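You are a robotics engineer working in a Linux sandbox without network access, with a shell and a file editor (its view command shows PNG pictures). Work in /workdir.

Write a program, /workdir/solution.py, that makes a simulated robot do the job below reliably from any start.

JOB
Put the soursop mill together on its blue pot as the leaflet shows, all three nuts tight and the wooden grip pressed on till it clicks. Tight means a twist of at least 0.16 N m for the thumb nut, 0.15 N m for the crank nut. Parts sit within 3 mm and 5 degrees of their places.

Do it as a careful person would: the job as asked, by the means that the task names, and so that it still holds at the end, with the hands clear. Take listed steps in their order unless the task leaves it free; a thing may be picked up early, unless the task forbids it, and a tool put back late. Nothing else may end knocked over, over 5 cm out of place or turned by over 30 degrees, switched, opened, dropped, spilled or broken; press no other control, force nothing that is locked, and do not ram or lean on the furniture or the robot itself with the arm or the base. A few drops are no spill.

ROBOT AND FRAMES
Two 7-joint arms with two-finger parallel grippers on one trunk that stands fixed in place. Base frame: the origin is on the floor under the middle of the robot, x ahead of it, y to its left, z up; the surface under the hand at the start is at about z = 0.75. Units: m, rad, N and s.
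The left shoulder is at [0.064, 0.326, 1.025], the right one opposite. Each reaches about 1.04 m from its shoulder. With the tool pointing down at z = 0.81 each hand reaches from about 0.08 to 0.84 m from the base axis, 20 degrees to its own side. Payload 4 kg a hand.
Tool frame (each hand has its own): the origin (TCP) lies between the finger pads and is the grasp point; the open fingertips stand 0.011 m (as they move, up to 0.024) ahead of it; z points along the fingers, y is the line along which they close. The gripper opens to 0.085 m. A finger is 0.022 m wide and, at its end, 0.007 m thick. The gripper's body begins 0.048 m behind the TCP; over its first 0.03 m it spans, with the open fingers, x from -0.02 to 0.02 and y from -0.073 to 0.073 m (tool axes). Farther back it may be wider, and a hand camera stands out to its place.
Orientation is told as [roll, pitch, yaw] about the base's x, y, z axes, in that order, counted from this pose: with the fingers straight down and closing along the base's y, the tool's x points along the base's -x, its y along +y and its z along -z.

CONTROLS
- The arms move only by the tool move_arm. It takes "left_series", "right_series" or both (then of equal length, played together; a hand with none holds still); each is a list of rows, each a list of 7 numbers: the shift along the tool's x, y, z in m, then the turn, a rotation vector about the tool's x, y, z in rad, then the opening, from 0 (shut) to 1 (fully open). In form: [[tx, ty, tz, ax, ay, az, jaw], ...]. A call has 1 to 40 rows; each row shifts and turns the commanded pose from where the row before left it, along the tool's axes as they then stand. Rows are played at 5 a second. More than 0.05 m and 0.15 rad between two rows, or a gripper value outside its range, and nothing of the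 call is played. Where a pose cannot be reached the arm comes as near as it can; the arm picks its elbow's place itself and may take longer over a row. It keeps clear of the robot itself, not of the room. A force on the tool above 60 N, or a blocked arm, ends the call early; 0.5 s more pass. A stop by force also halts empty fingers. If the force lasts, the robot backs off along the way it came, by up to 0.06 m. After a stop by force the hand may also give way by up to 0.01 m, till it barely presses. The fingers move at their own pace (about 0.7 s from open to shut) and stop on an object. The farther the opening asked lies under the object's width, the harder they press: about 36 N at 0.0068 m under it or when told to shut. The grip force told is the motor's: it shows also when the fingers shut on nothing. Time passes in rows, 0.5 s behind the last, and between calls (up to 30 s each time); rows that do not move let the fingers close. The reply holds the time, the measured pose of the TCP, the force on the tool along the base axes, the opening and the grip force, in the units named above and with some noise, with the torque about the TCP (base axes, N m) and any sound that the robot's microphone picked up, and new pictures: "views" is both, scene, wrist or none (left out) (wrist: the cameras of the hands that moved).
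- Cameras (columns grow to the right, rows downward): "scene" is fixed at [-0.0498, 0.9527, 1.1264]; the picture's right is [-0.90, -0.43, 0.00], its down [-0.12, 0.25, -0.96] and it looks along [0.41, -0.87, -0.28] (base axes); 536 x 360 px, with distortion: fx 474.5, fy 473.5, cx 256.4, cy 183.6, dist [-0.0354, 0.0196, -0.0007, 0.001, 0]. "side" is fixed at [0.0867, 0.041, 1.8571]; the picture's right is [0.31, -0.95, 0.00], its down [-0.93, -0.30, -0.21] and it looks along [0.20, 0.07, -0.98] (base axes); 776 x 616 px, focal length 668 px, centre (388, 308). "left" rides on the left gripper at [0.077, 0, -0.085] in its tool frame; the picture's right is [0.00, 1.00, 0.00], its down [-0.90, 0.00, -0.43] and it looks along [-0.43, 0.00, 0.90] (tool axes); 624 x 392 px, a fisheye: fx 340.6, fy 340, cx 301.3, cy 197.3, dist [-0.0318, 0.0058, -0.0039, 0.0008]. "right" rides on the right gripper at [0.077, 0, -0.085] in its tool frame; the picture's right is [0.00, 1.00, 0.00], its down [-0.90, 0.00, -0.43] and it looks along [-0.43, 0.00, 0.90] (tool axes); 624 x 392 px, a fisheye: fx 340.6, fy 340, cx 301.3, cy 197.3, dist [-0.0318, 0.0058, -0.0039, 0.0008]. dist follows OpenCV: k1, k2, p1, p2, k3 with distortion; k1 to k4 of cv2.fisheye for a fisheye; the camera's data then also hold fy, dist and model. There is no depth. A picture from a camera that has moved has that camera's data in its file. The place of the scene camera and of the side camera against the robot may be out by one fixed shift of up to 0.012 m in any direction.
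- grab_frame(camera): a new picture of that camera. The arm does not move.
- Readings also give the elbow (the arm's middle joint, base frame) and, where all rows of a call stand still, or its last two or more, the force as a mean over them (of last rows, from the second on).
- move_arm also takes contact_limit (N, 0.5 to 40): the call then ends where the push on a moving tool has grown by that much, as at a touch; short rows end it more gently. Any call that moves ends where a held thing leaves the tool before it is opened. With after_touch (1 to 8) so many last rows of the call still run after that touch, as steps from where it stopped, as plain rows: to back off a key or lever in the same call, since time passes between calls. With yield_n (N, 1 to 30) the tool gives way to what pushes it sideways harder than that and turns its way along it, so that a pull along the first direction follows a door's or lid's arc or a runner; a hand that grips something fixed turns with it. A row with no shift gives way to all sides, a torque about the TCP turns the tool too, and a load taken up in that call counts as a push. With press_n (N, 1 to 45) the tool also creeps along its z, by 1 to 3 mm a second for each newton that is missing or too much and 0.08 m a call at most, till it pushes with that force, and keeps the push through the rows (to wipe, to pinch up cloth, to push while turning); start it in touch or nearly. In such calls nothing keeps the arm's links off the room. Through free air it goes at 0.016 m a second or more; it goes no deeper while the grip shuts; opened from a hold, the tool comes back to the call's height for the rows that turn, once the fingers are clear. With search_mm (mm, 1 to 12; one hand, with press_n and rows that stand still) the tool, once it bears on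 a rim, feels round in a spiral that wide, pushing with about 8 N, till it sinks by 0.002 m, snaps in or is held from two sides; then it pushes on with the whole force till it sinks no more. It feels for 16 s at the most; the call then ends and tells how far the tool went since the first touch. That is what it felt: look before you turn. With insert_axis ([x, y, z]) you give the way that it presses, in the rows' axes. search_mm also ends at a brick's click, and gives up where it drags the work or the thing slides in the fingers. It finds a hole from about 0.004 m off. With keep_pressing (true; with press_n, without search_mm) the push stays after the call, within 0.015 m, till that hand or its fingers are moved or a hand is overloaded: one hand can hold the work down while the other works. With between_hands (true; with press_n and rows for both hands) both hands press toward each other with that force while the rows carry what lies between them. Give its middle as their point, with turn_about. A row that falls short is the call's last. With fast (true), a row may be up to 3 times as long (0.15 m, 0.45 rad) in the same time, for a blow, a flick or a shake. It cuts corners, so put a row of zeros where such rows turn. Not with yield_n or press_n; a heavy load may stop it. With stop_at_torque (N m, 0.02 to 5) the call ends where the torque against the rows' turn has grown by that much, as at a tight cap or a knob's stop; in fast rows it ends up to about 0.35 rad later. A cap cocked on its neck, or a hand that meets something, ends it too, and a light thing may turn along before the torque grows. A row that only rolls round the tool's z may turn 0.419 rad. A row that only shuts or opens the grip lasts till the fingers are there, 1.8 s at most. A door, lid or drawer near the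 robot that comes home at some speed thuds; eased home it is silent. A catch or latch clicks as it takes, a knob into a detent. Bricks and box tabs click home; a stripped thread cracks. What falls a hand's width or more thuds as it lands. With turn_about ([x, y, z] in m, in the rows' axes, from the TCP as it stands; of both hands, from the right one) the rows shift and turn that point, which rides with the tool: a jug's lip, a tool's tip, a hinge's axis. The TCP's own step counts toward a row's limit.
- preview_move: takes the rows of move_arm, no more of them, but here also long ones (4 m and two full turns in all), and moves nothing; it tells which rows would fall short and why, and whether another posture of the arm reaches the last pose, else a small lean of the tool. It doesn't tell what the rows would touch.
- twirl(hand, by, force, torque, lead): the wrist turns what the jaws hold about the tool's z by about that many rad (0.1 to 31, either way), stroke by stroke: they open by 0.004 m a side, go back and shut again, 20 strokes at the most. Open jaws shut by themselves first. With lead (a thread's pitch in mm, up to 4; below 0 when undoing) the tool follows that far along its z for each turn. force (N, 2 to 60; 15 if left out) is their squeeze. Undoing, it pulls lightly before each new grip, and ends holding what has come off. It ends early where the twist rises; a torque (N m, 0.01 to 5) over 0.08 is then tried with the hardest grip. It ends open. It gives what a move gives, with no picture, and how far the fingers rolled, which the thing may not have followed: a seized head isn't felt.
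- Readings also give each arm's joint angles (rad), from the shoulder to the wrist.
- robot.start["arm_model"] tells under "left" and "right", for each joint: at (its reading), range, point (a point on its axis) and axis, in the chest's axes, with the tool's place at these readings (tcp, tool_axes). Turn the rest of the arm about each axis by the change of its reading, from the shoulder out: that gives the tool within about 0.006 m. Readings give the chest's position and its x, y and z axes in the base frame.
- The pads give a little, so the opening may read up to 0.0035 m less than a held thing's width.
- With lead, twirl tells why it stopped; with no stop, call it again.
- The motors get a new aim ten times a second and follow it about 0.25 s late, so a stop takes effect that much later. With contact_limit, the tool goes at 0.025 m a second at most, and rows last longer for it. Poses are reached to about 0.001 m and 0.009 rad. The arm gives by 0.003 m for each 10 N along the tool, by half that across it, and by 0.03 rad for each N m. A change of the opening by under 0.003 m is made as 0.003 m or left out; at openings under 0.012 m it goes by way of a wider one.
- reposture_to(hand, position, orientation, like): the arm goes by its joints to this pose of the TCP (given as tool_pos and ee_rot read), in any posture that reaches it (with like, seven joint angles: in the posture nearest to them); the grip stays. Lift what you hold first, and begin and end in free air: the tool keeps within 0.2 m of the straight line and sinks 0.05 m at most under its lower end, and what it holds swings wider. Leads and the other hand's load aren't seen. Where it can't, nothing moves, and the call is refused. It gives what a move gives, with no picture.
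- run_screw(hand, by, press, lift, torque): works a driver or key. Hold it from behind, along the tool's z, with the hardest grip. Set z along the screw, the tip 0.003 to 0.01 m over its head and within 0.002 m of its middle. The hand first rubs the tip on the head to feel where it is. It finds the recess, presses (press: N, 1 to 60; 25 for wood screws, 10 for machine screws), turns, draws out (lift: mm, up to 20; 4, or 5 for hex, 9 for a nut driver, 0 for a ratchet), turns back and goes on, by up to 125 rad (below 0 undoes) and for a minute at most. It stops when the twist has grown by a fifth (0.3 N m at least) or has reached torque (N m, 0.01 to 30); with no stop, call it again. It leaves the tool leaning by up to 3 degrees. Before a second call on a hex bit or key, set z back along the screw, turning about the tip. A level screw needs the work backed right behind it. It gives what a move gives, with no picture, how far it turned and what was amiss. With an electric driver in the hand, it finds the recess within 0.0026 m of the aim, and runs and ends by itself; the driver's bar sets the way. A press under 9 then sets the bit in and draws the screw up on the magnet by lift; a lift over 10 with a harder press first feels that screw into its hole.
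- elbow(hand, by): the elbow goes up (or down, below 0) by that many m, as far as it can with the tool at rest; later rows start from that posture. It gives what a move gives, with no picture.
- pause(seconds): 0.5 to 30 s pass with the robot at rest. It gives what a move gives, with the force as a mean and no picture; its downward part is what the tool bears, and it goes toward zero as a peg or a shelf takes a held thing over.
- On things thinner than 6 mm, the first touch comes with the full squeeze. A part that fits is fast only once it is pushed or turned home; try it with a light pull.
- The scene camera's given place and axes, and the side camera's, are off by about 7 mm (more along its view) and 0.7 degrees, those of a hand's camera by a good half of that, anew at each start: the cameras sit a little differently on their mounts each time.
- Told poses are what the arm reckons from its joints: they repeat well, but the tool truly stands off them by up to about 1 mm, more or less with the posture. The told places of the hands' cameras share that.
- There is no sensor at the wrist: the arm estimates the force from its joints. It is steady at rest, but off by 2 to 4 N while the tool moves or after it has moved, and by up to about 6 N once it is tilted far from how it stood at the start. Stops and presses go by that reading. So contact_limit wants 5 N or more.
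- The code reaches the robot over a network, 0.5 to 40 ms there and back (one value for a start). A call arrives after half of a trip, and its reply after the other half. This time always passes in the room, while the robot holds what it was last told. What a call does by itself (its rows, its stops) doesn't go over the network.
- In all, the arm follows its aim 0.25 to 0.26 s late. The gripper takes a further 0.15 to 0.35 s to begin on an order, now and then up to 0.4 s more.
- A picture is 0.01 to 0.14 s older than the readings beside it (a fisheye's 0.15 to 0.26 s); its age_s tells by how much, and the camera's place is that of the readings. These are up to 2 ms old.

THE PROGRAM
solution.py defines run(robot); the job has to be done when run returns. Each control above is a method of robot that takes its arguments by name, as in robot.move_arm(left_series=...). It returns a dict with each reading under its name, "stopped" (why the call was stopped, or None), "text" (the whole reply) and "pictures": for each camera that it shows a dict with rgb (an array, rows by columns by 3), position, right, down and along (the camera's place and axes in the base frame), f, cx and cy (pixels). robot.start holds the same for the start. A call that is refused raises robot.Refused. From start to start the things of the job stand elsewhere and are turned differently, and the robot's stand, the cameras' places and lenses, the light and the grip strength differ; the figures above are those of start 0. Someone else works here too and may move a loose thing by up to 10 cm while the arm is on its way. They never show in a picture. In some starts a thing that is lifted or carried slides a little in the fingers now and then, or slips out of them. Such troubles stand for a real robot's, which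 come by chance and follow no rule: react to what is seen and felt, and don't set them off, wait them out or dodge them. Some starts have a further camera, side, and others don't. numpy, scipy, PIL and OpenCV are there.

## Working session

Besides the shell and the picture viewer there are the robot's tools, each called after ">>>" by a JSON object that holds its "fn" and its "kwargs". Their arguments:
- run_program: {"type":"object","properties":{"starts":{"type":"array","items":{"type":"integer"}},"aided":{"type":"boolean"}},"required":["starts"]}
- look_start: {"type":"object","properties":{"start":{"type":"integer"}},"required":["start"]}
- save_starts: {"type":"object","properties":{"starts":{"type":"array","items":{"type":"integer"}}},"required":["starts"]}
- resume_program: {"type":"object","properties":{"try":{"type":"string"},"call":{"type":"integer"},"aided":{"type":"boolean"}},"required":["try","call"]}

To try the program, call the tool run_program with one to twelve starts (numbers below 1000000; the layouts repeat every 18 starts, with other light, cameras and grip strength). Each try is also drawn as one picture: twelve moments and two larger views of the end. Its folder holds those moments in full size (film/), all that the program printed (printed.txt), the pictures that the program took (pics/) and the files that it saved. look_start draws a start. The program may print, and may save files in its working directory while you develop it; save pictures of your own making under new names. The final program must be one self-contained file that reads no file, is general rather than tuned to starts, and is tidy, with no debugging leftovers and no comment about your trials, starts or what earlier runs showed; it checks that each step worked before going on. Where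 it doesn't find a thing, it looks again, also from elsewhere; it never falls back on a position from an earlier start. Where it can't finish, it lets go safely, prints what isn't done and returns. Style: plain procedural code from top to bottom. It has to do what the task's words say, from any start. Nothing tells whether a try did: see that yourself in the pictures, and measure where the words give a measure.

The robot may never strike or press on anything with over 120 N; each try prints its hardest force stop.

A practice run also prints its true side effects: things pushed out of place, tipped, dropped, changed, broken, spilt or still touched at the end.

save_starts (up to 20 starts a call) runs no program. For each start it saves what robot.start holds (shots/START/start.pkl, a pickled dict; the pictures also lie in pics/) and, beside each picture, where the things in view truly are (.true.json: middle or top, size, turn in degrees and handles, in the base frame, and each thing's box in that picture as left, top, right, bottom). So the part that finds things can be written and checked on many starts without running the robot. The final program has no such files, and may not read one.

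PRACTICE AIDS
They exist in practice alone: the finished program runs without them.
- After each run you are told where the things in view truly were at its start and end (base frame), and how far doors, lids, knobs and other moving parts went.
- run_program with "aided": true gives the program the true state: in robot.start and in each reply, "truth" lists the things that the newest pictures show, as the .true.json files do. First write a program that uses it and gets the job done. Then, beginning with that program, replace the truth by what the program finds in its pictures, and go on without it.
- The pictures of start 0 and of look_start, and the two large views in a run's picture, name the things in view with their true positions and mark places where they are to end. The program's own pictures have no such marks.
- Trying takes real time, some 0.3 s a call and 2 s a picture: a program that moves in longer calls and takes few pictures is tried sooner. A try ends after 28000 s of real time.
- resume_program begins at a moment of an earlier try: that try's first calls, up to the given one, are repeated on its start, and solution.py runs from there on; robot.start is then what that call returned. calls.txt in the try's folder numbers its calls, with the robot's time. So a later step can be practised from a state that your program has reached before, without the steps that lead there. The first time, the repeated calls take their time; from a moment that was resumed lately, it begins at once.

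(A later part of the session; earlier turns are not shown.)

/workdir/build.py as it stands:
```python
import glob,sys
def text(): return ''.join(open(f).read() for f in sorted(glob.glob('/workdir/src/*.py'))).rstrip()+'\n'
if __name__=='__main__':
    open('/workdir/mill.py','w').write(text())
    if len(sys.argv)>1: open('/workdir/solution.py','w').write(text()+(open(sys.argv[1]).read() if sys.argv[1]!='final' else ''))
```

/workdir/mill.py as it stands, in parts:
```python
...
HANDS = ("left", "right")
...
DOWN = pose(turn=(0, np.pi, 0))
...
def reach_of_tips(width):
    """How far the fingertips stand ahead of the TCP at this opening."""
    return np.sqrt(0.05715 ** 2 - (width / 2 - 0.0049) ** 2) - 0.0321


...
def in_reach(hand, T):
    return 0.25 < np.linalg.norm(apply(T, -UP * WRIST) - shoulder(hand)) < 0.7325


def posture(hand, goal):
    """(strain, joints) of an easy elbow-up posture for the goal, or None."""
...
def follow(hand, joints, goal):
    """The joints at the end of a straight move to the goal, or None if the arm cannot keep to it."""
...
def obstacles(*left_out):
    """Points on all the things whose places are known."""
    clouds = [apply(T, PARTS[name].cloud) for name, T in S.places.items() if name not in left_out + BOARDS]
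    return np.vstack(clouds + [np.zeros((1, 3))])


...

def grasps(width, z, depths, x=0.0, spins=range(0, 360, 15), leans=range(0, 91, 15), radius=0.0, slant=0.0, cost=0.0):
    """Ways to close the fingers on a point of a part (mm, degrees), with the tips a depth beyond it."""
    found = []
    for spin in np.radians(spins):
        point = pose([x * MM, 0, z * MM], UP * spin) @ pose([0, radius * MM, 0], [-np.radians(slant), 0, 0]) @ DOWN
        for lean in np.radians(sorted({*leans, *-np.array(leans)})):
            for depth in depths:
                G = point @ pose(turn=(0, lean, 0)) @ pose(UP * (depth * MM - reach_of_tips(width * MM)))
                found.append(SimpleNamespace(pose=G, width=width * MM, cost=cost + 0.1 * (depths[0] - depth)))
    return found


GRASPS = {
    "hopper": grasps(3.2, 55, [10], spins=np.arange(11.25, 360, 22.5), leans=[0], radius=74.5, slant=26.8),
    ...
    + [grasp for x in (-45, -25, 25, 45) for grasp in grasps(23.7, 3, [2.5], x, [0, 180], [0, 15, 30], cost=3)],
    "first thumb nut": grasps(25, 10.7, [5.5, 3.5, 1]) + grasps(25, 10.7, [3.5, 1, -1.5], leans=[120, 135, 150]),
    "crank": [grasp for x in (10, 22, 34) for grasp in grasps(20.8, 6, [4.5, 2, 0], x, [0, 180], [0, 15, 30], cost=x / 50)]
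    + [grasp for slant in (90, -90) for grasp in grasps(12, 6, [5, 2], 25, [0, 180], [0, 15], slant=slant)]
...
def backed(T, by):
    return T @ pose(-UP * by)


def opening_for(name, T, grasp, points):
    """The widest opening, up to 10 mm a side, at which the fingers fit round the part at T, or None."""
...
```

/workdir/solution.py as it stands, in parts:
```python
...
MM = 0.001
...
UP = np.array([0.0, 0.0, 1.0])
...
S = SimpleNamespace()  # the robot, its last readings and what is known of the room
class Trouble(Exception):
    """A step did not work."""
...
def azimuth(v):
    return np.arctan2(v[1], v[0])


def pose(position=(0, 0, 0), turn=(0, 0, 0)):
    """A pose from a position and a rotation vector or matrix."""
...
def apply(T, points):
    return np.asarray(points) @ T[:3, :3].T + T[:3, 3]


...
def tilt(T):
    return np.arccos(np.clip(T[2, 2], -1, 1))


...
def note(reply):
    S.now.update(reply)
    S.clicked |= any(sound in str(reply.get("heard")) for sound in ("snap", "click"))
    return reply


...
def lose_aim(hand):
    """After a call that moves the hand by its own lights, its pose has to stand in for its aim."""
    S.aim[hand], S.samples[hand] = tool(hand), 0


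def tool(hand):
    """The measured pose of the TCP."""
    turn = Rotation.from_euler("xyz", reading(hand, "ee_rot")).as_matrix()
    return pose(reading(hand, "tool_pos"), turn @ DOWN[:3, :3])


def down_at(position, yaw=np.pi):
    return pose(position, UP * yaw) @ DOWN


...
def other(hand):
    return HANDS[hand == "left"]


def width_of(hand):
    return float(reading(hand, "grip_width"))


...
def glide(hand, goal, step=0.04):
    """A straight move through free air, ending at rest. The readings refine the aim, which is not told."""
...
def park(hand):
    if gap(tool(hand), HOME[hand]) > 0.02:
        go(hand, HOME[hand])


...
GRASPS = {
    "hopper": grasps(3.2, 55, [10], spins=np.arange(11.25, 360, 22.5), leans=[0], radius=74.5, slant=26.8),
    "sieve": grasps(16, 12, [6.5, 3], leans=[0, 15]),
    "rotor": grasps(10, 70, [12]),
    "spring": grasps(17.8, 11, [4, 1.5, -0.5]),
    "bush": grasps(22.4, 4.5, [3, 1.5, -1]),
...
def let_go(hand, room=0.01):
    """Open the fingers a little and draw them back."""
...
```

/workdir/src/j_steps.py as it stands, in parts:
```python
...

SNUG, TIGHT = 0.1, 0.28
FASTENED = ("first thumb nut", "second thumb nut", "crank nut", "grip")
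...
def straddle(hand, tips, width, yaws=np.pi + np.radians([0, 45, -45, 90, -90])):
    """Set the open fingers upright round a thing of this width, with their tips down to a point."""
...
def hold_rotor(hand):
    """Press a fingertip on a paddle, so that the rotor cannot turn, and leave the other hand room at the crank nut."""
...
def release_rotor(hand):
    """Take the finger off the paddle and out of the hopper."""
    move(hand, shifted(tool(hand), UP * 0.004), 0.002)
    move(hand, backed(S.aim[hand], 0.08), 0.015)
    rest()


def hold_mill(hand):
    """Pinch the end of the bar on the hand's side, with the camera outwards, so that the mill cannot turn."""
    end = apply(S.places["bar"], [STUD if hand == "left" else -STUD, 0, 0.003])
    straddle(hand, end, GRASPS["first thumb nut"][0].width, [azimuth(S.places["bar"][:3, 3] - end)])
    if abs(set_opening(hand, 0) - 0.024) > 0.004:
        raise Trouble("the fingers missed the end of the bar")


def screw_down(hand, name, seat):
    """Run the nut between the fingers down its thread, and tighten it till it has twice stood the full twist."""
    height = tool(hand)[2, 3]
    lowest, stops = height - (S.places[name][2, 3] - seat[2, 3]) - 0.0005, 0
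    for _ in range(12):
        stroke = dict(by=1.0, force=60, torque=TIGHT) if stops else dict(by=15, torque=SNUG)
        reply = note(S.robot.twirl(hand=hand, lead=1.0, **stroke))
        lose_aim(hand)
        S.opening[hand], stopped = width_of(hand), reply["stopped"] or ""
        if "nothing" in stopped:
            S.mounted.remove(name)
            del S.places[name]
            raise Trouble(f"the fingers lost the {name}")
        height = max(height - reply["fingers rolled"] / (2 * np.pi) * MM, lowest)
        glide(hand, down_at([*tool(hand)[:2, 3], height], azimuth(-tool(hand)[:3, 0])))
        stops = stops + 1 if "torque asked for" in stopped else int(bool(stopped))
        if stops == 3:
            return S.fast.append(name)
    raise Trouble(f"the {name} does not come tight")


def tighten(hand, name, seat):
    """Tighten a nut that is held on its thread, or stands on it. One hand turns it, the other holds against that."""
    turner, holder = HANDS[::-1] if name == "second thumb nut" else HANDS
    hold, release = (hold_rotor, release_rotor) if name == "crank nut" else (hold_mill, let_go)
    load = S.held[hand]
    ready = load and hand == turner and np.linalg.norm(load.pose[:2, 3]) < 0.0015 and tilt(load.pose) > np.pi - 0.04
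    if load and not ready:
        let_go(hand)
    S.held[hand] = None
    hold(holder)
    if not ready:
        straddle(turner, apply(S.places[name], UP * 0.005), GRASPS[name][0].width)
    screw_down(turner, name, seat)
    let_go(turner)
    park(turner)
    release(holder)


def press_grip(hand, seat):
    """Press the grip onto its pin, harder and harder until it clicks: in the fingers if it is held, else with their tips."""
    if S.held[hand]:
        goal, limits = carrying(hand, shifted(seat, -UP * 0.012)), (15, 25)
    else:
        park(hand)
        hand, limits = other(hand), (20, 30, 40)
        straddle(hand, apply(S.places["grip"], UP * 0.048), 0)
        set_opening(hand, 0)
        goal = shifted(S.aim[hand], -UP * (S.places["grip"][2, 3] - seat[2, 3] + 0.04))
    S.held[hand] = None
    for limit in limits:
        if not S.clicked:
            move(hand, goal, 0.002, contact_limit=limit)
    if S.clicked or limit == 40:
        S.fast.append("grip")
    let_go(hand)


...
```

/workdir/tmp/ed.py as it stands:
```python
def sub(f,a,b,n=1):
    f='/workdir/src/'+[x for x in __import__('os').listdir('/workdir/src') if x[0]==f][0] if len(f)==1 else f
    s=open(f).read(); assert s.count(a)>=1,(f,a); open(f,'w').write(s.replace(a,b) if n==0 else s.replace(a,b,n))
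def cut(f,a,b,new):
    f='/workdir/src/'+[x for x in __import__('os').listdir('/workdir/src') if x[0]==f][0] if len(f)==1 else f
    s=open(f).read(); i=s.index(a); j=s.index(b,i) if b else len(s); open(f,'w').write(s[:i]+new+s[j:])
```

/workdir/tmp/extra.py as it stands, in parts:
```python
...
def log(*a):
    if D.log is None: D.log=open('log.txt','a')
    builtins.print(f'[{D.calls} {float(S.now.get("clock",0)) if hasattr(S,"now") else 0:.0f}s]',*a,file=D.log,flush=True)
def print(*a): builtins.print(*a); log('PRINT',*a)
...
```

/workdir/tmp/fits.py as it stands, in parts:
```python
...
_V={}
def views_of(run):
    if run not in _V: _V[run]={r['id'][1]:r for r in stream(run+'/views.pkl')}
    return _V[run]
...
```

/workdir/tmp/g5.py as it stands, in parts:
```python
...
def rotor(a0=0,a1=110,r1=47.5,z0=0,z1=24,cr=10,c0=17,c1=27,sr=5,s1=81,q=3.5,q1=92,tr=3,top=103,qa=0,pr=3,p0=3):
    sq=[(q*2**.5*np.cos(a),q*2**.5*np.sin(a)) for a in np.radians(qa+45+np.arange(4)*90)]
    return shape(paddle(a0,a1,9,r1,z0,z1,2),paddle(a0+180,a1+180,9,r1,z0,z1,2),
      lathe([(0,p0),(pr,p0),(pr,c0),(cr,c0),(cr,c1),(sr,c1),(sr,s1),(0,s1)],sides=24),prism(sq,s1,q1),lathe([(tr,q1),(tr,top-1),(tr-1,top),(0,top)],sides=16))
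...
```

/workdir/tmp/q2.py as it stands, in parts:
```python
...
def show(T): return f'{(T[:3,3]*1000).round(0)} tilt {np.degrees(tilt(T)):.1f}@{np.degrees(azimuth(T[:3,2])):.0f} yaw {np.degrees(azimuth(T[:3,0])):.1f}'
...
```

```bash
cd /workdir && cat > tmp/e1.py <<'EOF'
from ed import *
cut('j','def hold_mill','def press_grip','''def screw_down(hand, name, seat):
    """Run the nut between the fingers down its thread, and tighten it till it has twice stood the full twist.

    Where the fingers slip round the nut at that twist, a little less is asked of them.
    """
    height = tool(hand)[2, 3]
    lowest, twist, stops = height - (S.places[name][2, 3] - seat[2, 3]) - 0.0005, TIGHT, 0
    for _ in range(14):
        stroke = dict(by=1.0, force=60, torque=twist) if stops else dict(by=15, torque=SNUG)
        reply = note(S.robot.twirl(hand=hand, lead=1.0, **stroke))
        lose_aim(hand)
        S.opening[hand], stopped = width_of(hand), reply["stopped"] or ""
        if "nothing" in stopped:
            S.mounted.remove(name)
            del S.places[name]
            raise Trouble(f"the fingers lost the {name}")
        height = max(height - reply["fingers rolled"] / (2 * np.pi) * MM, lowest)
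        glide(hand, down_at([*tool(hand)[:2, 3], height], azimuth(-tool(hand)[:3, 0])))
        if stops and not stopped:
            twist = max(twist - 0.04, TIGHT_ENOUGH)
        stops = stops + 1 if "torque asked for" in stopped else int(bool(stopped))
        if stops == 3:
            return S.fast.append(name)
    raise Trouble(f"the {name} does not come tight")


def tighten(hand, name, seat):
    """Tighten a nut that is held on its thread, or stands on it. For the crank nut one hand has to hold the rotor."""
    load, holder = S.held[hand], hand if name == "crank nut" else None
    if load and (holder or np.linalg.norm(load.pose[:2, 3]) > 0.0015 or tilt(load.pose) < np.pi - 0.04):
        let_go(hand)
    if holder:
        hold_rotor(holder)
        hand = other(holder)
    if not S.held[hand]:
        straddle(hand, apply(S.places[name], UP * 0.005), GRASPS[name][0].width)
    S.held[hand] = None
    screw_down(hand, name, seat)
    let_go(hand)
    if holder:
        park(hand)
        release_rotor(holder)


''')
sub('j','SNUG, TIGHT = 0.1, 0.28','SNUG, TIGHT_ENOUGH, TIGHT = 0.1, 0.2, 0.28  # twists in N m')
EOF
PYTHONPATH=tmp python3 tmp/e1.py && python3 build.py && diff <(sed -n '/^def hand_for/,/^def ways_to_sit/p;/^def advance/,/^def line_up/p' runs/039_start83/solution.py) <(sed -n '/^def hand_for/,/^def ways_to_sit/p;/^def advance/,/^def line_up/p' src/j_steps.py); ls runs/040_start83/cp_* | tail -12; grep -n "PRINT\|take \|recognise first" runs/040_start83/log.txt | sed -n '/bar/,$p' | cut -c1-220 | head -30
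```

```text
runs/040_start83/cp_437_bar.pkl
runs/040_start83/cp_482_bar.pkl
runs/040_start83/cp_492_first_thumb_nut.pkl
runs/040_start83/cp_527_first_thumb_nut.pkl
runs/040_start83/cp_582_first_thumb_nut.pkl
runs/040_start83/cp_602_first_thumb_nut.pkl
runs/040_start83/cp_622_first_thumb_nut.pkl
runs/040_start83/cp_642_first_thumb_nut.pkl
runs/040_start83/cp_662_first_thumb_nut.pkl
runs/040_start83/cp_682_first_thumb_nut.pkl
runs/040_start83/cp_99_hopper.pkl
runs/040_start83/cp_end.pkl
114:[455 743s] take right bar lean 0 tooltilt 0 cost 0.0 room 20
133:[512 850s]   recognise first thumb nut [506, 509, 512] 0.55 [401.8 476.8 757.1] tilt 0.0@84 yaw -96.4 TRUE-ME [-0.8  0.2  0.9] tilt 0 yaw 169.0
134:[512 850s] take left first thumb nut lean 0 tooltilt 0 cost 0.0 room 20
139:[525 869s] PRINT Trouble: the first thumb nut slipped out of the fingers.
146:[580 946s]   recognise first thumb nut [574, 577, 580] 0.57 [374.1 446.7 773.1] tilt 180.0@-161 yaw -160.8 TRUE-ME [-0.1  0.3  0.9] tilt 180 yaw -33.0
147:[580 946s] PRINT Trouble: there is no way to take the first thumb nut.
153:[600 984s]   recognise first thumb nut [594, 597, 600] 0.56 [374.2 446.9 773.1] tilt 180.0@-173 yaw -172.9 TRUE-ME [-0.2  0.1  0.9] tilt 180 yaw -33.0
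154:[600 984s] PRINT Trouble: there is no way to take the first thumb nut.
160:[620 1023s]   recognise first thumb nut [614, 617, 620] 0.58 [374.1 446.7 773.4] tilt 180.0@-130 yaw -129.9 TRUE-ME [-0.1  0.3  0.6] tilt 180 yaw -33.0
161:[620 1023s] PRINT Trouble: there is no way to take the first thumb nut.
167:[640 1060s]   recognise first thumb nut [634, 637, 640] 0.57 [374.1 446.8 773.1] tilt 180.0@-163 yaw -163.4 TRUE-ME [-0.1  0.2  0.9] tilt 180 yaw -33.0
168:[640 1060s] PRINT Trouble: there is no way to take the first thumb nut.
174:[660 1098s]   recognise first thumb nut [654, 657, 660] 0.58 [374.2 447.  773.2] tilt 180.0@-143 yaw -143.2 TRUE-ME [-0.2  0.   0.8] tilt 180 yaw -33.0
175:[660 1098s] PRINT Trouble: there is no way to take the first thumb nut.
181:[680 1136s]   recognise first thumb nut [674, 677, 680] 0.56 [374.2 446.9 773.3] tilt 180.0@-146 yaw -145.7 TRUE-ME [-0.2  0.1  0.7] tilt 180 yaw -33.0
182:[680 1136s] PRINT Trouble: there is no way to take the first thumb nut.
188:[700 1176s]   recognise first thumb nut [694, 697, 700] 0.57 [374.2 446.7 773.2] tilt 180.0@-140 yaw -139.6 TRUE-ME [-0.2  0.3  0.8] tilt 180 yaw -33.0
189:[700 1176s] PRINT Trouble: there is no way to take the first thumb nut.
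190:[704 1188s] PRINT Not done: first thumb nut, second thumb nut, crank, crank nut, grip.
```

```bash
cd /workdir && cat > tmp/q8.py <<'EOF'
exec(open('/workdir/tmp/q2.py').read().split("load('038")[0])
load('040_start83/cp_582_first_thumb_nut.pkl')
n='first thumb nut'
for k,T in S.places.items(): print(k,show(T))
T=S.places[n]; points=obstacles(n)
for hand in HANDS:
    cnt=collections.Counter()
    for g in GRASPS[n]:
        here=T@g.pose
        if here[2,2]>-0.45: continue
        lean=round(np.degrees(np.pi-tilt(g.pose)))
        if not in_reach(hand,here): cnt[lean,'reach']+=1; continue
        o=opening_for(n,T,g,points)
        if not o: cnt[lean,'opening']+=1; continue
        high=posture(hand,backed(here,0.06))
        if not high or follow(hand,high[1],here) is None: cnt[lean,'posture']+=1; continue
        cnt[lean,'ok']+=1
    print(hand,sorted(cnt.items()))
EOF
python3 tmp/q8.py
```

```text
040_start83/cp_582_first_thumb_nut.pkl
pot [459.  60. 750.] tilt 0.0@-140 yaw -0.3
left board [475. 354. 750.] tilt 0.0@-113 yaw 2.3
right board [ 509. -272.  750.] tilt 0.0@-176 yaw 1.9
leaflet [773. 109. 750.] tilt 0.0@0 yaw -2.0
stands [ 509. -272.  750.] tilt 0.0@-176 yaw 1.9
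crank nut [ 631. -281.  758.] tilt 0.0@117 yaw -12.5
second thumb nut [636. 223. 752.] tilt 39.6@-44 yaw 136.3
crank [ 348. -173.  756.] tilt 35.4@-179 yaw -90.4
grip [ 572. -200.  758.] tilt 0.0@124 yaw -146.0
hopper [459.  60. 800.] tilt 0.1@-129 yaw 70.0
sieve [459.  60. 804.] tilt 0.0@-97 yaw 69.8
rotor [459.  60. 810.] tilt 0.3@-88 yaw 74.8
spring [459.  60. 835.] tilt 0.4@54 yaw 74.8
bush [458.  60. 856.] tilt 0.8@16 yaw 74.8
bar [459.  60. 866.] tilt 0.0@153 yaw 69.7
first thumb nut [374. 447. 773.] tilt 180.0@-161 yaw -160.8
left [((120, 'opening'), 114), ((120, 'reach'), 30), ((135, 'opening'), 102), ((135, 'reach'), 42), ((150, 'opening'), 102), ((150, 'reach'), 42)]
right [((120, 'opening'), 48), ((120, 'reach'), 96), ((135, 'opening'), 42), ((135, 'reach'), 102), ((150, 'opening'), 36), ((150, 'reach'), 108)]
```

```bash
cd /workdir && cat > tmp/e1.py <<'EOF'
from ed import *
cut('i','def grasps(','GRASPS = {','''def grasps(width, z, depths, x=0.0, spins=range(0, 360, 15), leans=range(0, 91, 15), radius=0.0, slant=0.0, aside=0.0, cost=0.0):
    """Ways to close the fingers on a point of a part (mm, degrees), with the tips a depth beyond it and so far aside."""
    found = []
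    for spin in np.radians(spins):
        point = pose([x * MM, 0, z * MM], UP * spin) @ pose([0, radius * MM, 0], [-np.radians(slant), 0, 0]) @ DOWN
        for lean in np.radians(sorted({*leans, *-np.array(leans)})):
            for depth in depths:
                G = point @ pose(turn=(0, lean, 0)) @ pose([np.sign(lean) * aside * MM, 0, depth * MM - reach_of_tips(width * MM)])
                found.append(SimpleNamespace(pose=G, width=width * MM, cost=cost + 0.1 * (depths[0] - depth)))
    return found


''')
sub('i','''grasps(25, 10.7, [5.5, 3.5, 1]) + grasps(25, 10.7, [3.5, 1, -1.5], leans=[120, 135, 150]),''','''grasps(25, 10.7, [5.5, 3.5, 1]) + grasps(25, 10.7, [3.5, 1, -1.5], leans=[120, 135, 150])
    + grasps(25, 10.7, [1, -1.5], leans=[120, 135], aside=-7),''')
EOF
PYTHONPATH=tmp python3 tmp/e1.py && python3 build.py && cat >> tmp/q8.py <<'EOF'
g=GRASPS[n][-1]; here=T@g.pose
print('corners', apply(here,[[11*MM,0,reach_of_tips(g.width)],[-11*MM,0,reach_of_tips(g.width)]])*1000, apply(T,[0,0,0.0107])*1000)
get('left',n)
EOF
python3 tmp/q8.py | tail -12
```

```text
bar [459.  60. 866.] tilt 0.0@153 yaw 69.7
first thumb nut [374. 447. 773.] tilt 180.0@-161 yaw -160.8
left [((120, 'ok'), 13), ((120, 'opening'), 171), ((120, 'posture'), 6), ((120, 'reach'), 50), ((135, 'ok'), 34), ((135, 'opening'), 136), ((135, 'reach'), 70), ((150, 'opening'), 102), ((150, 'reach'), 42)]
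right [((120, 'ok'), 6), ((120, 'opening'), 72), ((120, 'posture'), 2), ((120, 'reach'), 160), ((135, 'ok'), 8), ((135, 'opening'), 56), ((135, 'posture'), 6), ((135, 'reach'), 170), ((150, 'opening'), 36), ((150, 'reach'), 108)]
corners [[370.92571592 444.56005887 760.63024934]
 [383.79995538 453.29916591 776.18280432]] [374.14376992 446.74465974 762.39706781]
  take left first thumb nut 120
  down [445. 454. 773.] tilt 90.0@-131 yaw 139.2
  take left first thumb nut 60
  down [476. 520. 753.] tilt 0.0@79 yaw -133.5
  take left first thumb nut 0
  time 2
```

```bash
cd /workdir && grep -n "PRINT\|take \|recognise spring\|set_down\|stock" runs/040_start78/log.txt | cut -c1-200 | sed -n '1,70p'
```

```text
1:[66 97s] stock [5, 8, 11, 14, 17, 22, 25, 28, 31, 34] {'hopper': [531, 422, 799, 0], 'sieve': [360, 342, 767, 0], 'rotor': [627, -306, 808, 0], 'spring': [638, -226, 758, 90], 'bush': [630, -68, 755
3:[77 145s] take right grip lean 45 tooltilt 40 cost 0.3 room 20
7:[92 167s] set_down right grip
12:[118 207s]   recognise spring [110, 115, 118] 0.40 [ 649.7 -226.   758.2] tilt 90.0@-167 yaw -167.4 TRUE-ME [ 9.8  1.3 -0.2] tilt 90 yaw 91.0
14:[118 207s] take right rotor lean 15 tooltilt 0 cost 0.0 room 20
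18:[133 232s] set_down right rotor
22:[154 266s]   recognise spring [148, 151, 154] 0.38 [ 649.4 -226.2  758.3] tilt 90.0@-168 yaw -167.6 TRUE-ME [10.1  1.5 -0.3] tilt 90 yaw 91.0
23:[154 266s] PRINT Trouble: there is no way to take the spring.
24:[165 283s]   recognise spring [159, 162, 165] 0.39 [ 649.6 -227.7  758.3] tilt 90.0@-168 yaw -168.1 TRUE-ME [ 9.9  3.  -0.3] tilt 90 yaw 91.0
25:[165 283s] PRINT Trouble: there is no way to take the spring.
26:[176 300s]   recognise spring [170, 173, 176] 0.40 [ 649.5 -226.   758.3] tilt 90.0@-168 yaw -168.3 TRUE-ME [10.   1.2 -0.3] tilt 90 yaw 91.0
27:[176 300s] PRINT Trouble: there is no way to take the spring.
32:[198 335s] take left hopper lean 27 tooltilt 27 cost 0.0 room 20
37:[215 362s] PRINT Trouble: the hopper has slid in the fingers.
39:[218 366s] PRINT Trouble: the hopper slipped out of the fingers.
43:[273 433s] stock [244, 247, 250, 253, 256, 261, 264, 267, 270, 273] {'hopper': None, 'sieve': [360, 342, 767, 0], 'rotor': [596, -428, 800, 15], 'spring': [639, -228, 758, 90], 'bush': [630, -68, 7
44:[282 468s] take left hopper lean 27 tooltilt 14 cost 0.0 room 20
47:[294 493s] set_down left hopper
51:[304 508s] PRINT Trouble: the mill was not found.
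56:[325 544s] take left hopper lean 27 tooltilt 27 cost 0.0 room 20
72:[378 642s] take left sieve lean 0 tooltilt 0 cost 0.0 room 20
88:[433 728s] take right rotor lean 0 tooltilt 15 cost 0.0 room 20
93:[449 756s] PRINT Trouble: the rotor slipped out of the fingers.
99:[495 814s] stock [466, 469, 472, 475, 478, 483, 486, 489, 492, 495] {'rotor': [668, -306, 796, 15], 'spring': [639, -228, 758, 90], 'bush': [630, -68, 755, 0], 'bar': [363, -239, 771, 0], 'first th
101:[504 834s]   recognise spring [498, 501, 504] 0.35 [ 657.1 -227.3  758.5] tilt 90.0@180 yaw 179.5 TRUE-ME [ 2.6  0.2 -0.5] tilt 90 yaw 91.0
102:[504 834s] take right rotor lean 0 tooltilt 15 cost 0.0 room 20
118:[556 914s]   recognise spring [550, 553, 556] 0.39 [ 649.7 -227.3  758.4] tilt 90.0@-168 yaw -167.9 TRUE-ME [ 9.8  2.5 -0.4] tilt 90 yaw 91.0
119:[556 914s] PRINT Trouble: there is no way to take the spring.
125:[576 948s]   recognise spring [570, 573, 576] 0.39 [ 649.7 -226.9  758.4] tilt 90.0@-169 yaw -168.9 TRUE-ME [ 9.8  1.9 -0.4] tilt 90 yaw 91.0
126:[576 948s] PRINT Trouble: there is no way to take the spring.
132:[596 980s]   recognise spring [590, 593, 596] 0.37 [ 649.3 -226.1  758.3] tilt 90.0@-167 yaw -167.3 TRUE-ME [10.2  1.5 -0.3] tilt 90 yaw 91.0
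133:[596 980s] PRINT Trouble: there is no way to take the spring.
139:[616 1014s]   recognise spring [610, 613, 616] 0.38 [ 649.7 -227.1  758.2] tilt 90.0@-166 yaw -166.3 TRUE-ME [ 9.8  2.6 -0.2] tilt 90 yaw 91.0
140:[616 1014s] take right spring lean 90 tooltilt 15 cost 0.2 room 20
144:[628 1034s] set_down right spring
147:[648 1069s]   recognise spring [642, 645, 648] 0.48 [ 542.2 -234.1  766.5] tilt 90.0@165 yaw 164.6 TRUE-ME [ 0.2  0.2 -0.5] tilt 90 yaw 74.0
148:[648 1069s] take right spring lean 45 tooltilt 45 cost 0.5 room 20
152:[660 1086s] set_down right spring
159:[682 1128s]   recognise spring [676, 679, 682] 0.54 [ 523.7 -223.4  757.8] tilt 0.0@20 yaw -159.7 TRUE-ME [0.3 0.4 0.5] tilt 180 yaw 98.0
160:[682 1128s] take right spring lean 0 tooltilt 0 cost 0.0 room 20
177:[734 1205s] take right bush lean 0 tooltilt 0 cost 0.0 room 20
181:[744 1222s] PRINT Trouble: the bush slipped out of the fingers.
187:[792 1285s] stock [763, 766, 769, 772, 775, 780, 783, 786, 789, 792] {'bush': [630, -70, 755, 0], 'bar': [363, -239, 771, 0], 'first thumb nut': [343, 480, 766, 0], 'second thumb nut': [367, 531, 
189:[801 1305s] take right bush lean 0 tooltilt 0 cost 0.0 room 20
207:[853 1384s] take right bar lean 0 tooltilt 0 cost 0.0 room 20
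212:[874 1422s] PRINT Trouble: DEV DROP bar.
219:[920 1479s] stock [891, 894, 897, 900, 903, 908, 911, 914, 917, 920] {'bar': [526, 710, 749, 52], 'first thumb nut': [343, 480, 766, 0], 'second thumb nut': [367, 531, 766, 0], 'crank': [466, -356
221:[931 1507s] PRINT Trouble: there is no way to take the bar.
229:[955 1553s] PRINT Trouble: there is no way to take the bar.
237:[979 1597s] PRINT Trouble: there is no way to take the bar.
245:[1003 1638s] PRINT Trouble: there is no way to take the bar.
253:[1027 1679s] PRINT Trouble: there is no way to take the bar.
261:[1051 1722s] PRINT Trouble: there is no way to take the bar.
269:[1107 1803s] stock [1078, 1081, 1084, 1087, 1090, 1095, 1098, 1101, 1104, 1107] {'bar': [531, 717, 753, 0], 'first thumb nut': [343, 480, 766, 0], 'second thumb nut': [367, 531, 766, 0], 'crank': 
271:[1118 1834s] PRINT Trouble: there is no way to take the bar.
272:[1122 1843s] PRINT Not done: bar, first thumb nut, second thumb nut, crank, crank nut, grip.
```

```bash
cd /workdir && head -40 tmp/fits.py; python3 tmp/fits.py 040_start78 3 154 504; sed -n 1p runs/040_start78/log.txt
```

```text
# contact sheet of fits: run dir, cols, selectors (call numbers or name)
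import sys,pickle; sys.path.insert(0,'/workdir'); sys.path.insert(0,'/workdir/tmp')
from geo import *
def stream(f):
    out=[]
    with open(f,'rb') as h:
        while True:
            try: out.append(pickle.load(h))
            except EOFError: return out
_V={}
def views_of(run):
    if run not in _V: _V[run]={r['id'][1]:r for r in stream(run+'/views.pkl')}
    return _V[run]
def view_of(r,P=None):
    rgb=r['rgb'].astype(np.float32)
    v=SimpleNamespace(hand=r['id'][2],id=r['id'],tool=r['reading'],pose=r['reading']@CAMERA@r['mount'],rgb=rgb,smooth=cv2.GaussianBlur(rgb,(0,0),0.6),focal=r['focal'],centre=r['centre'],dist=r['dist'],usable=np.ones(rgb.shape[:2],np.uint8),edges=edge_directions(cv2.GaussianBlur(rgb,(0,0),0.6)),rec=r)
    mask_fingers(v,r['width'])
    if P is not None: v.pose=P
    return v
if __name__=='__main__':
    run=glob.glob('/workdir/runs/'+sys.argv[1]+'*')[0]; cols=int(sys.argv[2]); sel=sys.argv[3:]; ims=[]; size=1500//cols
    for c,name,T,vs in stream(run+'/fits.pkl'):
        if sel and not any(s==str(c) or s==name or ('-' in s and int(s.split('-')[0])<=c<=int(s.split('-')[1])) for s in sel): continue
        for id,P in vs:
            v=view_of(views_of(id[0] if os.path.exists(id[0]) else run)[id[1]],P); v.rgb=v.rgb*(0.75+0.25*v.usable[...,None])
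            im=overlay(v,[(PARTS[name],T)],size=size); cv2.putText(im,f'{c} {name} v{id[1]}',(3,14),0,0.45,(0,255,255),1); ims.append(im)
    sheet(ims,cols)
[66 97s] stock [5, 8, 11, 14, 17, 22, 25, 28, 31, 34] {'hopper': [531, 422, 799, 0], 'sieve': [360, 342, 767, 0], 'rotor': [627, -306, 808, 0], 'spring': [638, -226, 758, 90], 'bush': [630, -68, 755, 0], 'bar': [363, -239, 771, 0], 'first thumb nut': [343, 480, 766, 0], 'second thumb nut': [367, 531, 766, 0], 'crank': [466, -356, 772, 0], 'crank nut': [422, -69, 759, 0], 'grip': [579, -149, 770, 85]}
```

View /workdir/tmp/m.png

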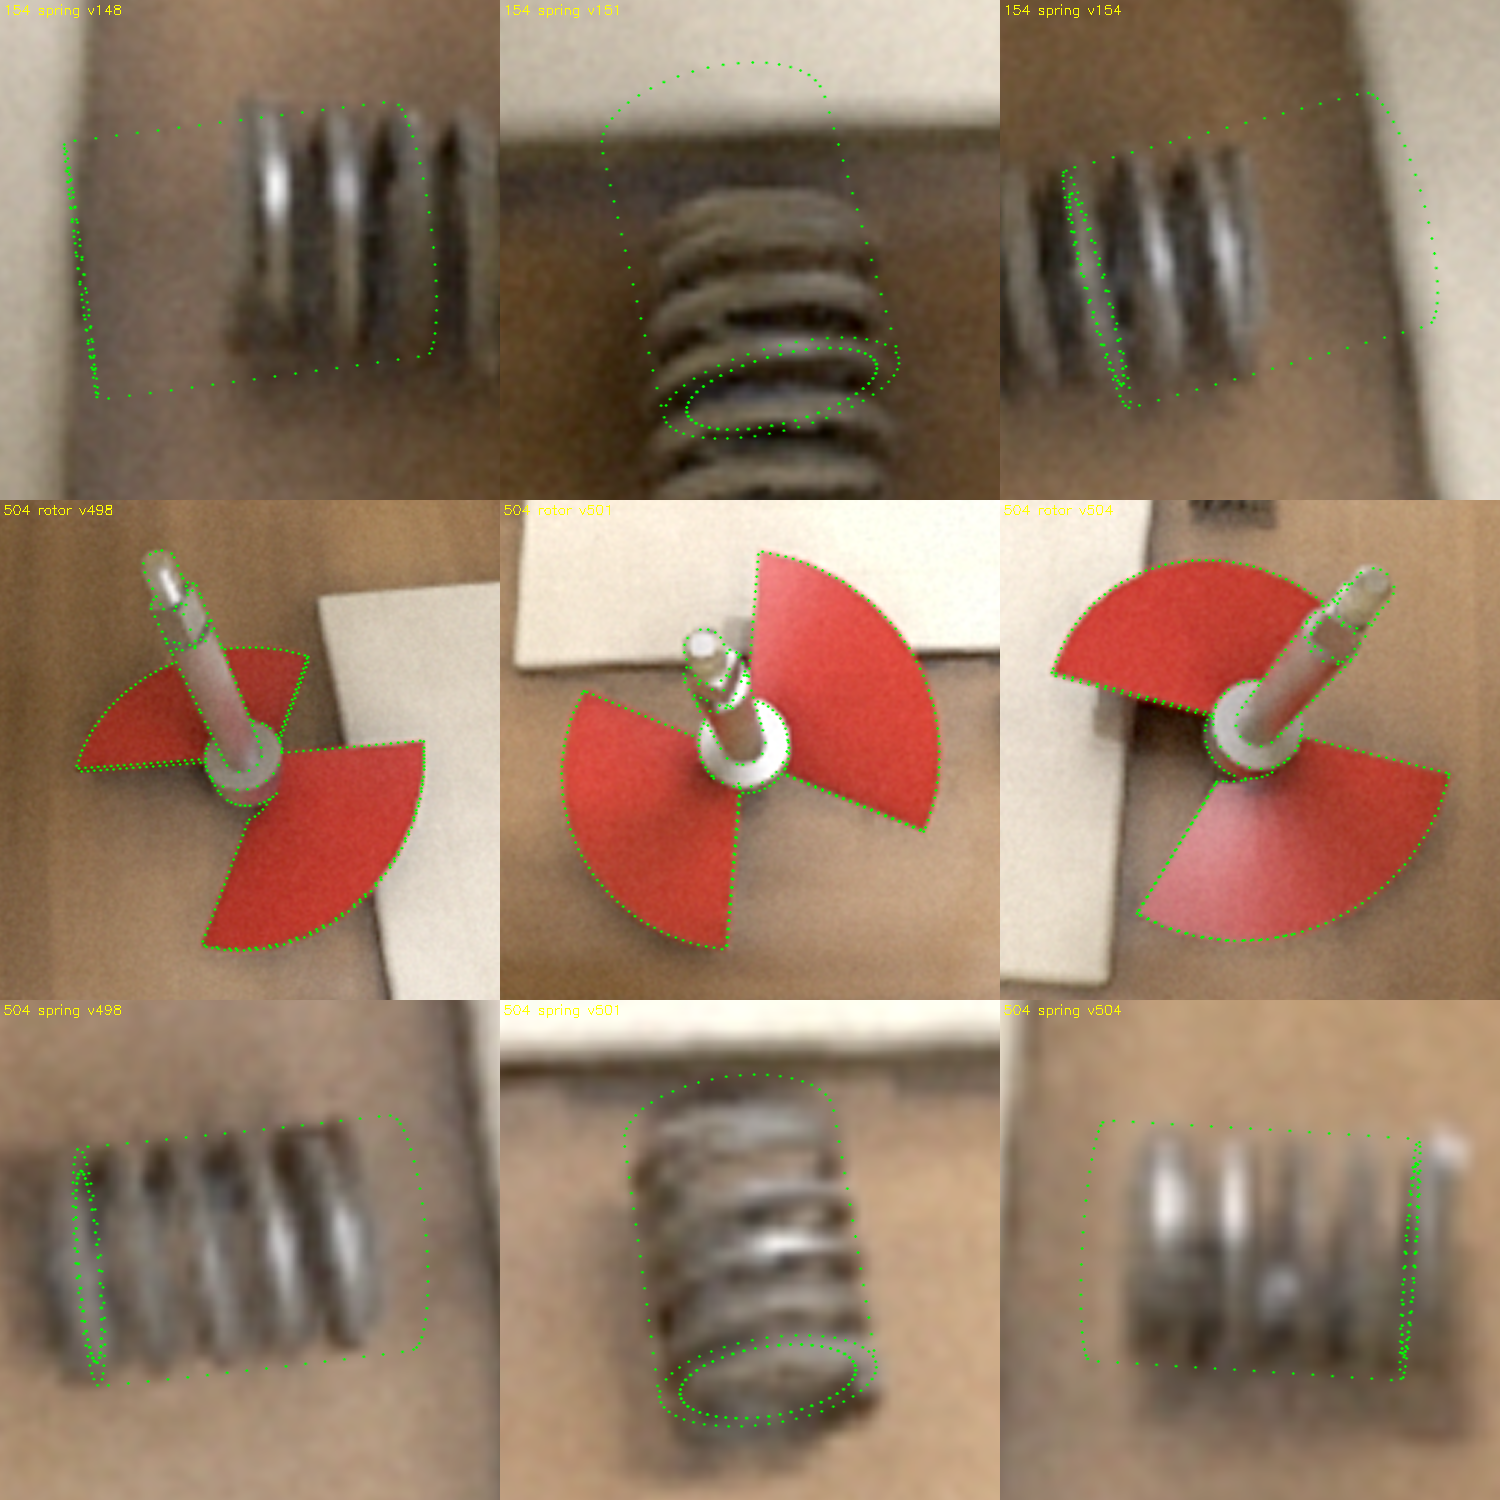

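```bash
cd /workdir && cat src/b_shape.py | sed -n '1,200p' | grep -n "" | sed -n '38,100p'; cat src/e_fit.py; nproc; cat tmp/q7.py
```

```text
38:    outline = np.array(outline, float)
39:    middle = outline * 0 + outline.mean(0)
40:    return loft([np.c_[xy, np.full(len(xy), z)]
41:                 for xy, z in ((middle, low), (outline, low), (outline, high), (middle, high))])
42:
43:
44:def box(x0, x1, y0, y1, low, high):
45:    return prism([(x0, y0), (x1, y0), (x1, y1), (x0, y1)], low, high)
46:
47:
48:def arc(x, y, r, start, end, count=8):
49:    return [(x + r * np.cos(a), y + r * np.sin(a)) for a in np.radians(np.linspace(start, end, count))]
50:
51:
52:def telling(skin):
53:    """A small feature that has to count for more than its length."""
54:    return {**skin, "weights": skin["weights"] * 2.5}
55:
56:
57:def shape(*skins):
58:    """A part made of skins."""
59:    part = SimpleNamespace(**{key: np.concatenate([s[key] for s in skins]) for key in skins[0]})
60:    t = part.triangles
61:    normals = np.cross(t[:, 1] - t[:, 0], t[:, 2] - t[:, 0])
62:    real = np.linalg.norm(normals, axis=1) > 1e-12
63:    part.triangles, part.normals = t[real], normals[real]
64:    part.sharp = (part.n1 * part.n2).sum(1) < 0.7
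65:    part.middle = (part.points.min(0) + part.points.max(0)) / 2
66:    part.radius = np.linalg.norm(part.points - part.middle, axis=1).max()
67:    part.cloud = part.points[np.unique(np.round(part.points / (0.002 + part.radius / 60)), axis=0, return_index=True)[1]]
68:    return part
69:
70:
71:def hidden(part, eye, points):
72:    """Which points the part hides from the eye; all in the part's frame."""
73:    front = ((eye - part.triangles[:, 0]) * part.normals).sum(1) > 0
74:    a, b, c = (part.triangles[front] - eye).astype(np.float32).transpose(1, 0, 2)
75:    rays = (points - eye).astype(np.float32)
76:    rays *= 1 - 0.0012 / np.linalg.norm(rays, axis=1, keepdims=True)
77:    n = part.normals[front].astype(np.float32)
78:    hit = rays @ n.T < (a * n).sum(1)
79:    for p, q in ((a, b), (b, c), (c, a)):
80:        hit &= rays @ np.cross(p, q).T <= 0
81:    return hit.any(1)
82:
83:
84:def contour(part, T, view, most=250, screens=()):
85:    """Indices and weights of the part's edge points that the view sees, past the screening (part, pose)s."""
86:    eye = apply(inv(T), view.pose[:3, 3])
87:    rays = unit(eye - part.points)
88:    f1, f2 = (rays * part.n1).sum(1) > 0, (rays * part.n2).sum(1) > 0
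89:    weights = part.weights * np.linalg.norm(np.cross(rays, part.tangents), axis=1) * np.where(f1 != f2, 1.0, 0.6)
90:    index = np.flatnonzero((f1 != f2) | (part.sharp & f1))
91:    total = np.cumsum(weights[index])
92:    index, count = np.unique(index[np.searchsorted(total, (np.arange(most) + 0.5) * total[-1] / most)],
93:                             return_counts=True)
94:    seen = ~hidden(part, eye, part.points[index])
95:    for other, place in screens:
96:        back = inv(place)
97:        seen &= ~hidden(other, apply(back, view.pose[:3, 3]), apply(back @ T, part.points[index]))
98:    return index[seen], count[seen] / most
99:
100:
def match(name, T, views, screens=(), spread=1.2):
    """The share of the part's visible edges that lie on edges of the views (0 to 1)."""
    part, found, sought = PARTS[name], 0.0, 0.15 * len(views)
    for view in views:
        index, weights = contour(part, T, view, 160, screens)
        if len(index):
            pixels, normals = pixels_and_normals(view, apply(T, part.points[index]), part.tangents[index] @ T[:3, :3].T)
            weights = weights * in_sight(view, pixels)
            found += (nearest_edges(view, pixels, normals, spread)[1] * weights).sum()
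            sought += 0.85 * weights.sum()
    return found / sought


def fit(name, start, views, slack, spreads=(4, 3, 2, 1.5, 1, 1), screens=(), prior=None, about=None):
    """The pose near start that lays the part's edges on those of the views.

    slack tells how far it may well shift along, and turn about, each axis (from prior, if that is given).
    """
    part, T = PARTS[name], start
    prior = start if prior is None else prior
    about = part.middle if about is None else np.asarray(about)
    stiffness = 1 / np.array(slack, float) ** 2
    for spread in spreads:
        centre = apply(T, about)
        H, b = np.diag(stiffness), -stiffness * np.r_[centre - apply(prior, about), turn_of(T @ inv(prior))]
        for view in views:
            index, weights = contour(part, T, view, 200, screens)
            if len(index):
                offset, weights, J = edge_equations(view, apply(T, part.points[index]), part.tangents[index] @ T[:3, :3].T,
                                                    weights * 90 / (spread + 0.5), spread, centre)
                H, b = H + J.T @ (J * weights[:, None]), b + J.T @ (weights * offset)
        step = np.linalg.solve(H, b)
        T = shifted(turned(T, step[3:], centre), step[:3])
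    return T


def best_spin(name, T, views, hiding, most=24):
    """T, turned about its own z axis by up to so many degrees, as suits the views best."""
    return max((spun(T, angle) for angle in np.radians(np.arange(-most, most + 1, 2))),
               key=lambda T: match(name, T, views, hiding, 2.5))


def fit_mount(hand, T, views):
    """Fit the camera's place on the hand, and the pot's pose, to views of the pot's rim from several sides."""
    rim, mount = PARTS["rim"], S.mount[hand]
    stiffness = 1 / np.array([0.05, 0.05, 0.001] + [0.006] * 3 + [0.01] * 3) ** 2
    for spread in (10, 8, 8, 6, 5, 4, 3, 2, 2, 1.5, 1, 1):
        H, b = np.diag(stiffness), -stiffness * np.r_[0, 0, T[2, 3] - TABLE, mount[:3, 3], turn_of(mount)]
        for view in views:
            view.pose = view.tool @ CAMERA @ mount
            index, weights = contour(rim, T, view, 400)
            offset, weights, J = edge_equations(view, apply(T, rim.points[index]), rim.tangents[index] @ T[:3, :3].T,
                                                weights * 200 / (spread + 0.5), spread, view.pose[:3, 3])
            J = np.c_[J[:, :3], -J[:, :3] @ view.pose[:3, :3], -J[:, 3:] @ view.pose[:3, :3]]
            H, b = H + J.T @ (J * weights[:, None]), b + J.T @ (weights * offset)
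        step = np.linalg.solve(H, b)
        T, mount = shifted(T, step[:3]), mount @ pose(step[3:6], step[6:])
    for view in views:
        view.pose = view.tool @ CAMERA @ mount
    return T, mount


2
import sys; sys.path.insert(0,'/workdir/tmp')
from fits import *
exec(open('/workdir/tmp/q2.py').read().split("load('038")[0])
run='/workdir/runs/039_start78'
load('039_start78/cp_698_bar.pkl')
R=[r for c,r in views_of(run).items() if 698<c<712][:3]; V=[view_of(r) for r in R]
print([r['id'][1] for r in R],[x for x in R[0]['truth'] if x['name']=='bridge bar'])
S.places['bar']=pose(apply(S.places['pot'],UP*0.1155)); t=time.time()
m,T=recognise('bar',painted_out(V,'bar'),middle_of('bar'),0.05); print(m,show(T),time.time()-t)
S.places['bar']=T; get('right','bar'); print(S.held['right'].pose[:3,3])
sheet([overlay(v,[(PARTS['bar'],T)]) for v in V],3)
```

```bash
cd /workdir && cat > tmp/s1.py <<'EOF'
# collect lying/standing spring close views with truth
import sys,re; sys.path.insert(0,'/workdir/tmp')
from fits import *
import fits
cases=[]
for run in sorted(glob.glob('/workdir/runs/03[4-9]_*')+glob.glob('/workdir/runs/040_*')):
    if not os.path.exists(run+'/log.txt'): continue
    L=[l for l in open(run+'/log.txt') if 'recognise spring' in l and 'TRUE-ME' in l]
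    if not L: continue
    V=views_of(run); last=None; n=0
    for l in L:
        ids=eval(re.search(r'spring (\[.*?\])',l).group(1))
        if not ids or any(i not in V for i in ids): continue
        rs=[V[i] for i in ids]
        if 'spring' not in rs[0]['places']: continue
        tr=[t for r in rs for t in r['truth'] or [] if t['name']=='coil spring']
        if not tr: continue
        t=tr[-1]
        if last is not None and np.linalg.norm(np.array(t['centre'])-last)<0.003: continue
        last=np.array(t['centre'])
        cases.append((run.split('/')[-1],ids,rs,t,l))
    fits._V.clear()
pickle.dump(cases,open('/workdir/tmp/springs.pkl','wb'))
print(len(cases),sum(abs(c[3]['tilt']-90)<30 for c in cases))
for c in cases:
    if abs(c[3]['tilt']-90)<60: print(c[0],c[4][:150].strip())
EOF
python3 tmp/s1.py
```

```text
Traceback (most recent call last):
  File "/workdir/tmp/s1.py", line 10, in <module>
    V=views_of(run); last=None; n=0
  File "/workdir/tmp/fits.py", line 12, in views_of
    if run not in _V: _V[run]={r['id'][1]:r for r in stream(run+'/views.pkl')}
                                                     ~~~~~~^^^^^^^^^^^^^^^^^^
  File "/workdir/tmp/fits.py", line 6, in stream
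    with open(f,'rb') as h:
         ~~~~^^^^^^^^
FileNotFoundError: [Errno 2] No such file or directory: '/workdir/runs/034_start59/views.pkl'
```

```bash
cd /workdir && sed -i "s#if not os.path.exists(run+'/log.txt'): continue#if not os.path.exists(run+'/views.pkl'): continue#" tmp/s1.py && time python3 tmp/s1.py; df -h /workdir | tail -1
```

```text
50 13
038_start69 [112 214s]   recognise spring [106, 109, 112] 0.38 [ 460.  -243.9  749.5] tilt 0.0@71 yaw -109.2 TRUE-ME [-1.  -2.1 -2.3] tilt 90 yaw -180.0
038_start69 [462 775s]   recognise spring [456, 459, 462] 0.42 [ 456.4 -258.1  758.7] tilt 90.0@91 yaw 91.4 TRUE-ME [-0.2 -0.6 -0.7] tilt 90 yaw -178.0
038_start69 [537 889s]   recognise spring [531, 534, 537] 0.41 [ 603.5 -407.7  766.7] tilt 90.0@145 yaw 144.5 TRUE-ME [ 0.3 -0.5 -0.7] tilt 90 yaw 53.0
039_start78 [119 218s]   recognise spring [111, 116, 119] 0.42 [ 649.6 -225.8  758.4] tilt 90.0@-169 yaw -169.2 TRUE-ME [ 9.9  0.8 -0.4] tilt 90 yaw 91.0
039_start78 [187 330s]   recognise spring [181, 184, 187] 0.49 [ 541.5 -231.7  766.2] tilt 90.0@163 yaw 163.4 TRUE-ME [ 0.8 -0.4 -0.2] tilt 90 yaw 73.0
039_start82 [113 215s]   recognise spring [107, 110, 113] 0.36 [ 481.1 -372.4  758. ] tilt 90.0@94 yaw 93.7 TRUE-ME [  1.5 -10.3   0. ] tilt 90 yaw -178.0
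039_start82 [145 267s]   recognise spring [139, 142, 145] 0.43 [ 495.9 -217.8  766.1] tilt 90.0@154 yaw -25.9 TRUE-ME [ 0.8 -0.9 -0.1] tilt 90 yaw -117.0
039_start87 [289 513s]   recognise spring [283, 286, 289] 0.04 [ 633.  -290.1  766.4] tilt 90.0@172 yaw 172.3 TRUE-ME [-163.4   42.7   -8.4] tilt 90 yaw -180.0
039_start87 [364 614s]   recognise spring [358, 361, 364] 0.44 [ 433.  -208.8  758.6] tilt 90.0@119 yaw -61.5 TRUE-ME [ 0.2  0.4 -0.6] tilt 90 yaw -150.0
040_start78 [118 207s]   recognise spring [110, 115, 118] 0.40 [ 649.7 -226.   758.2] tilt 90.0@-167 yaw -167.4 TRUE-ME [ 9.8  1.3 -0.2] tilt 90 yaw 91.0
040_start78 [648 1069s]   recognise spring [642, 645, 648] 0.48 [ 542.2 -234.1  766.5] tilt 90.0@165 yaw 164.6 TRUE-ME [ 0.2  0.2 -0.5] tilt 90 yaw 74.0
040_start87 [289 510s]   recognise spring [283, 286, 289] 0.03 [ 625.8 -294.8  758.4] tilt 90.0@115 yaw -65.0 TRUE-ME [-162.3   39.    -0.4] tilt 90 yaw -180.0
040_start87 [364 624s]   recognise spring [358, 361, 364] 0.46 [ 438.6 -206.1  758.4] tilt 90.0@149 yaw -31.1 TRUE-ME [ 0.7 -0.4 -0.4] tilt 90 yaw -120.0
/dev/vda        252G   13G   69G  16% /
real	0m5.587s
user	0m1.817s
sys	0m2.830s
```

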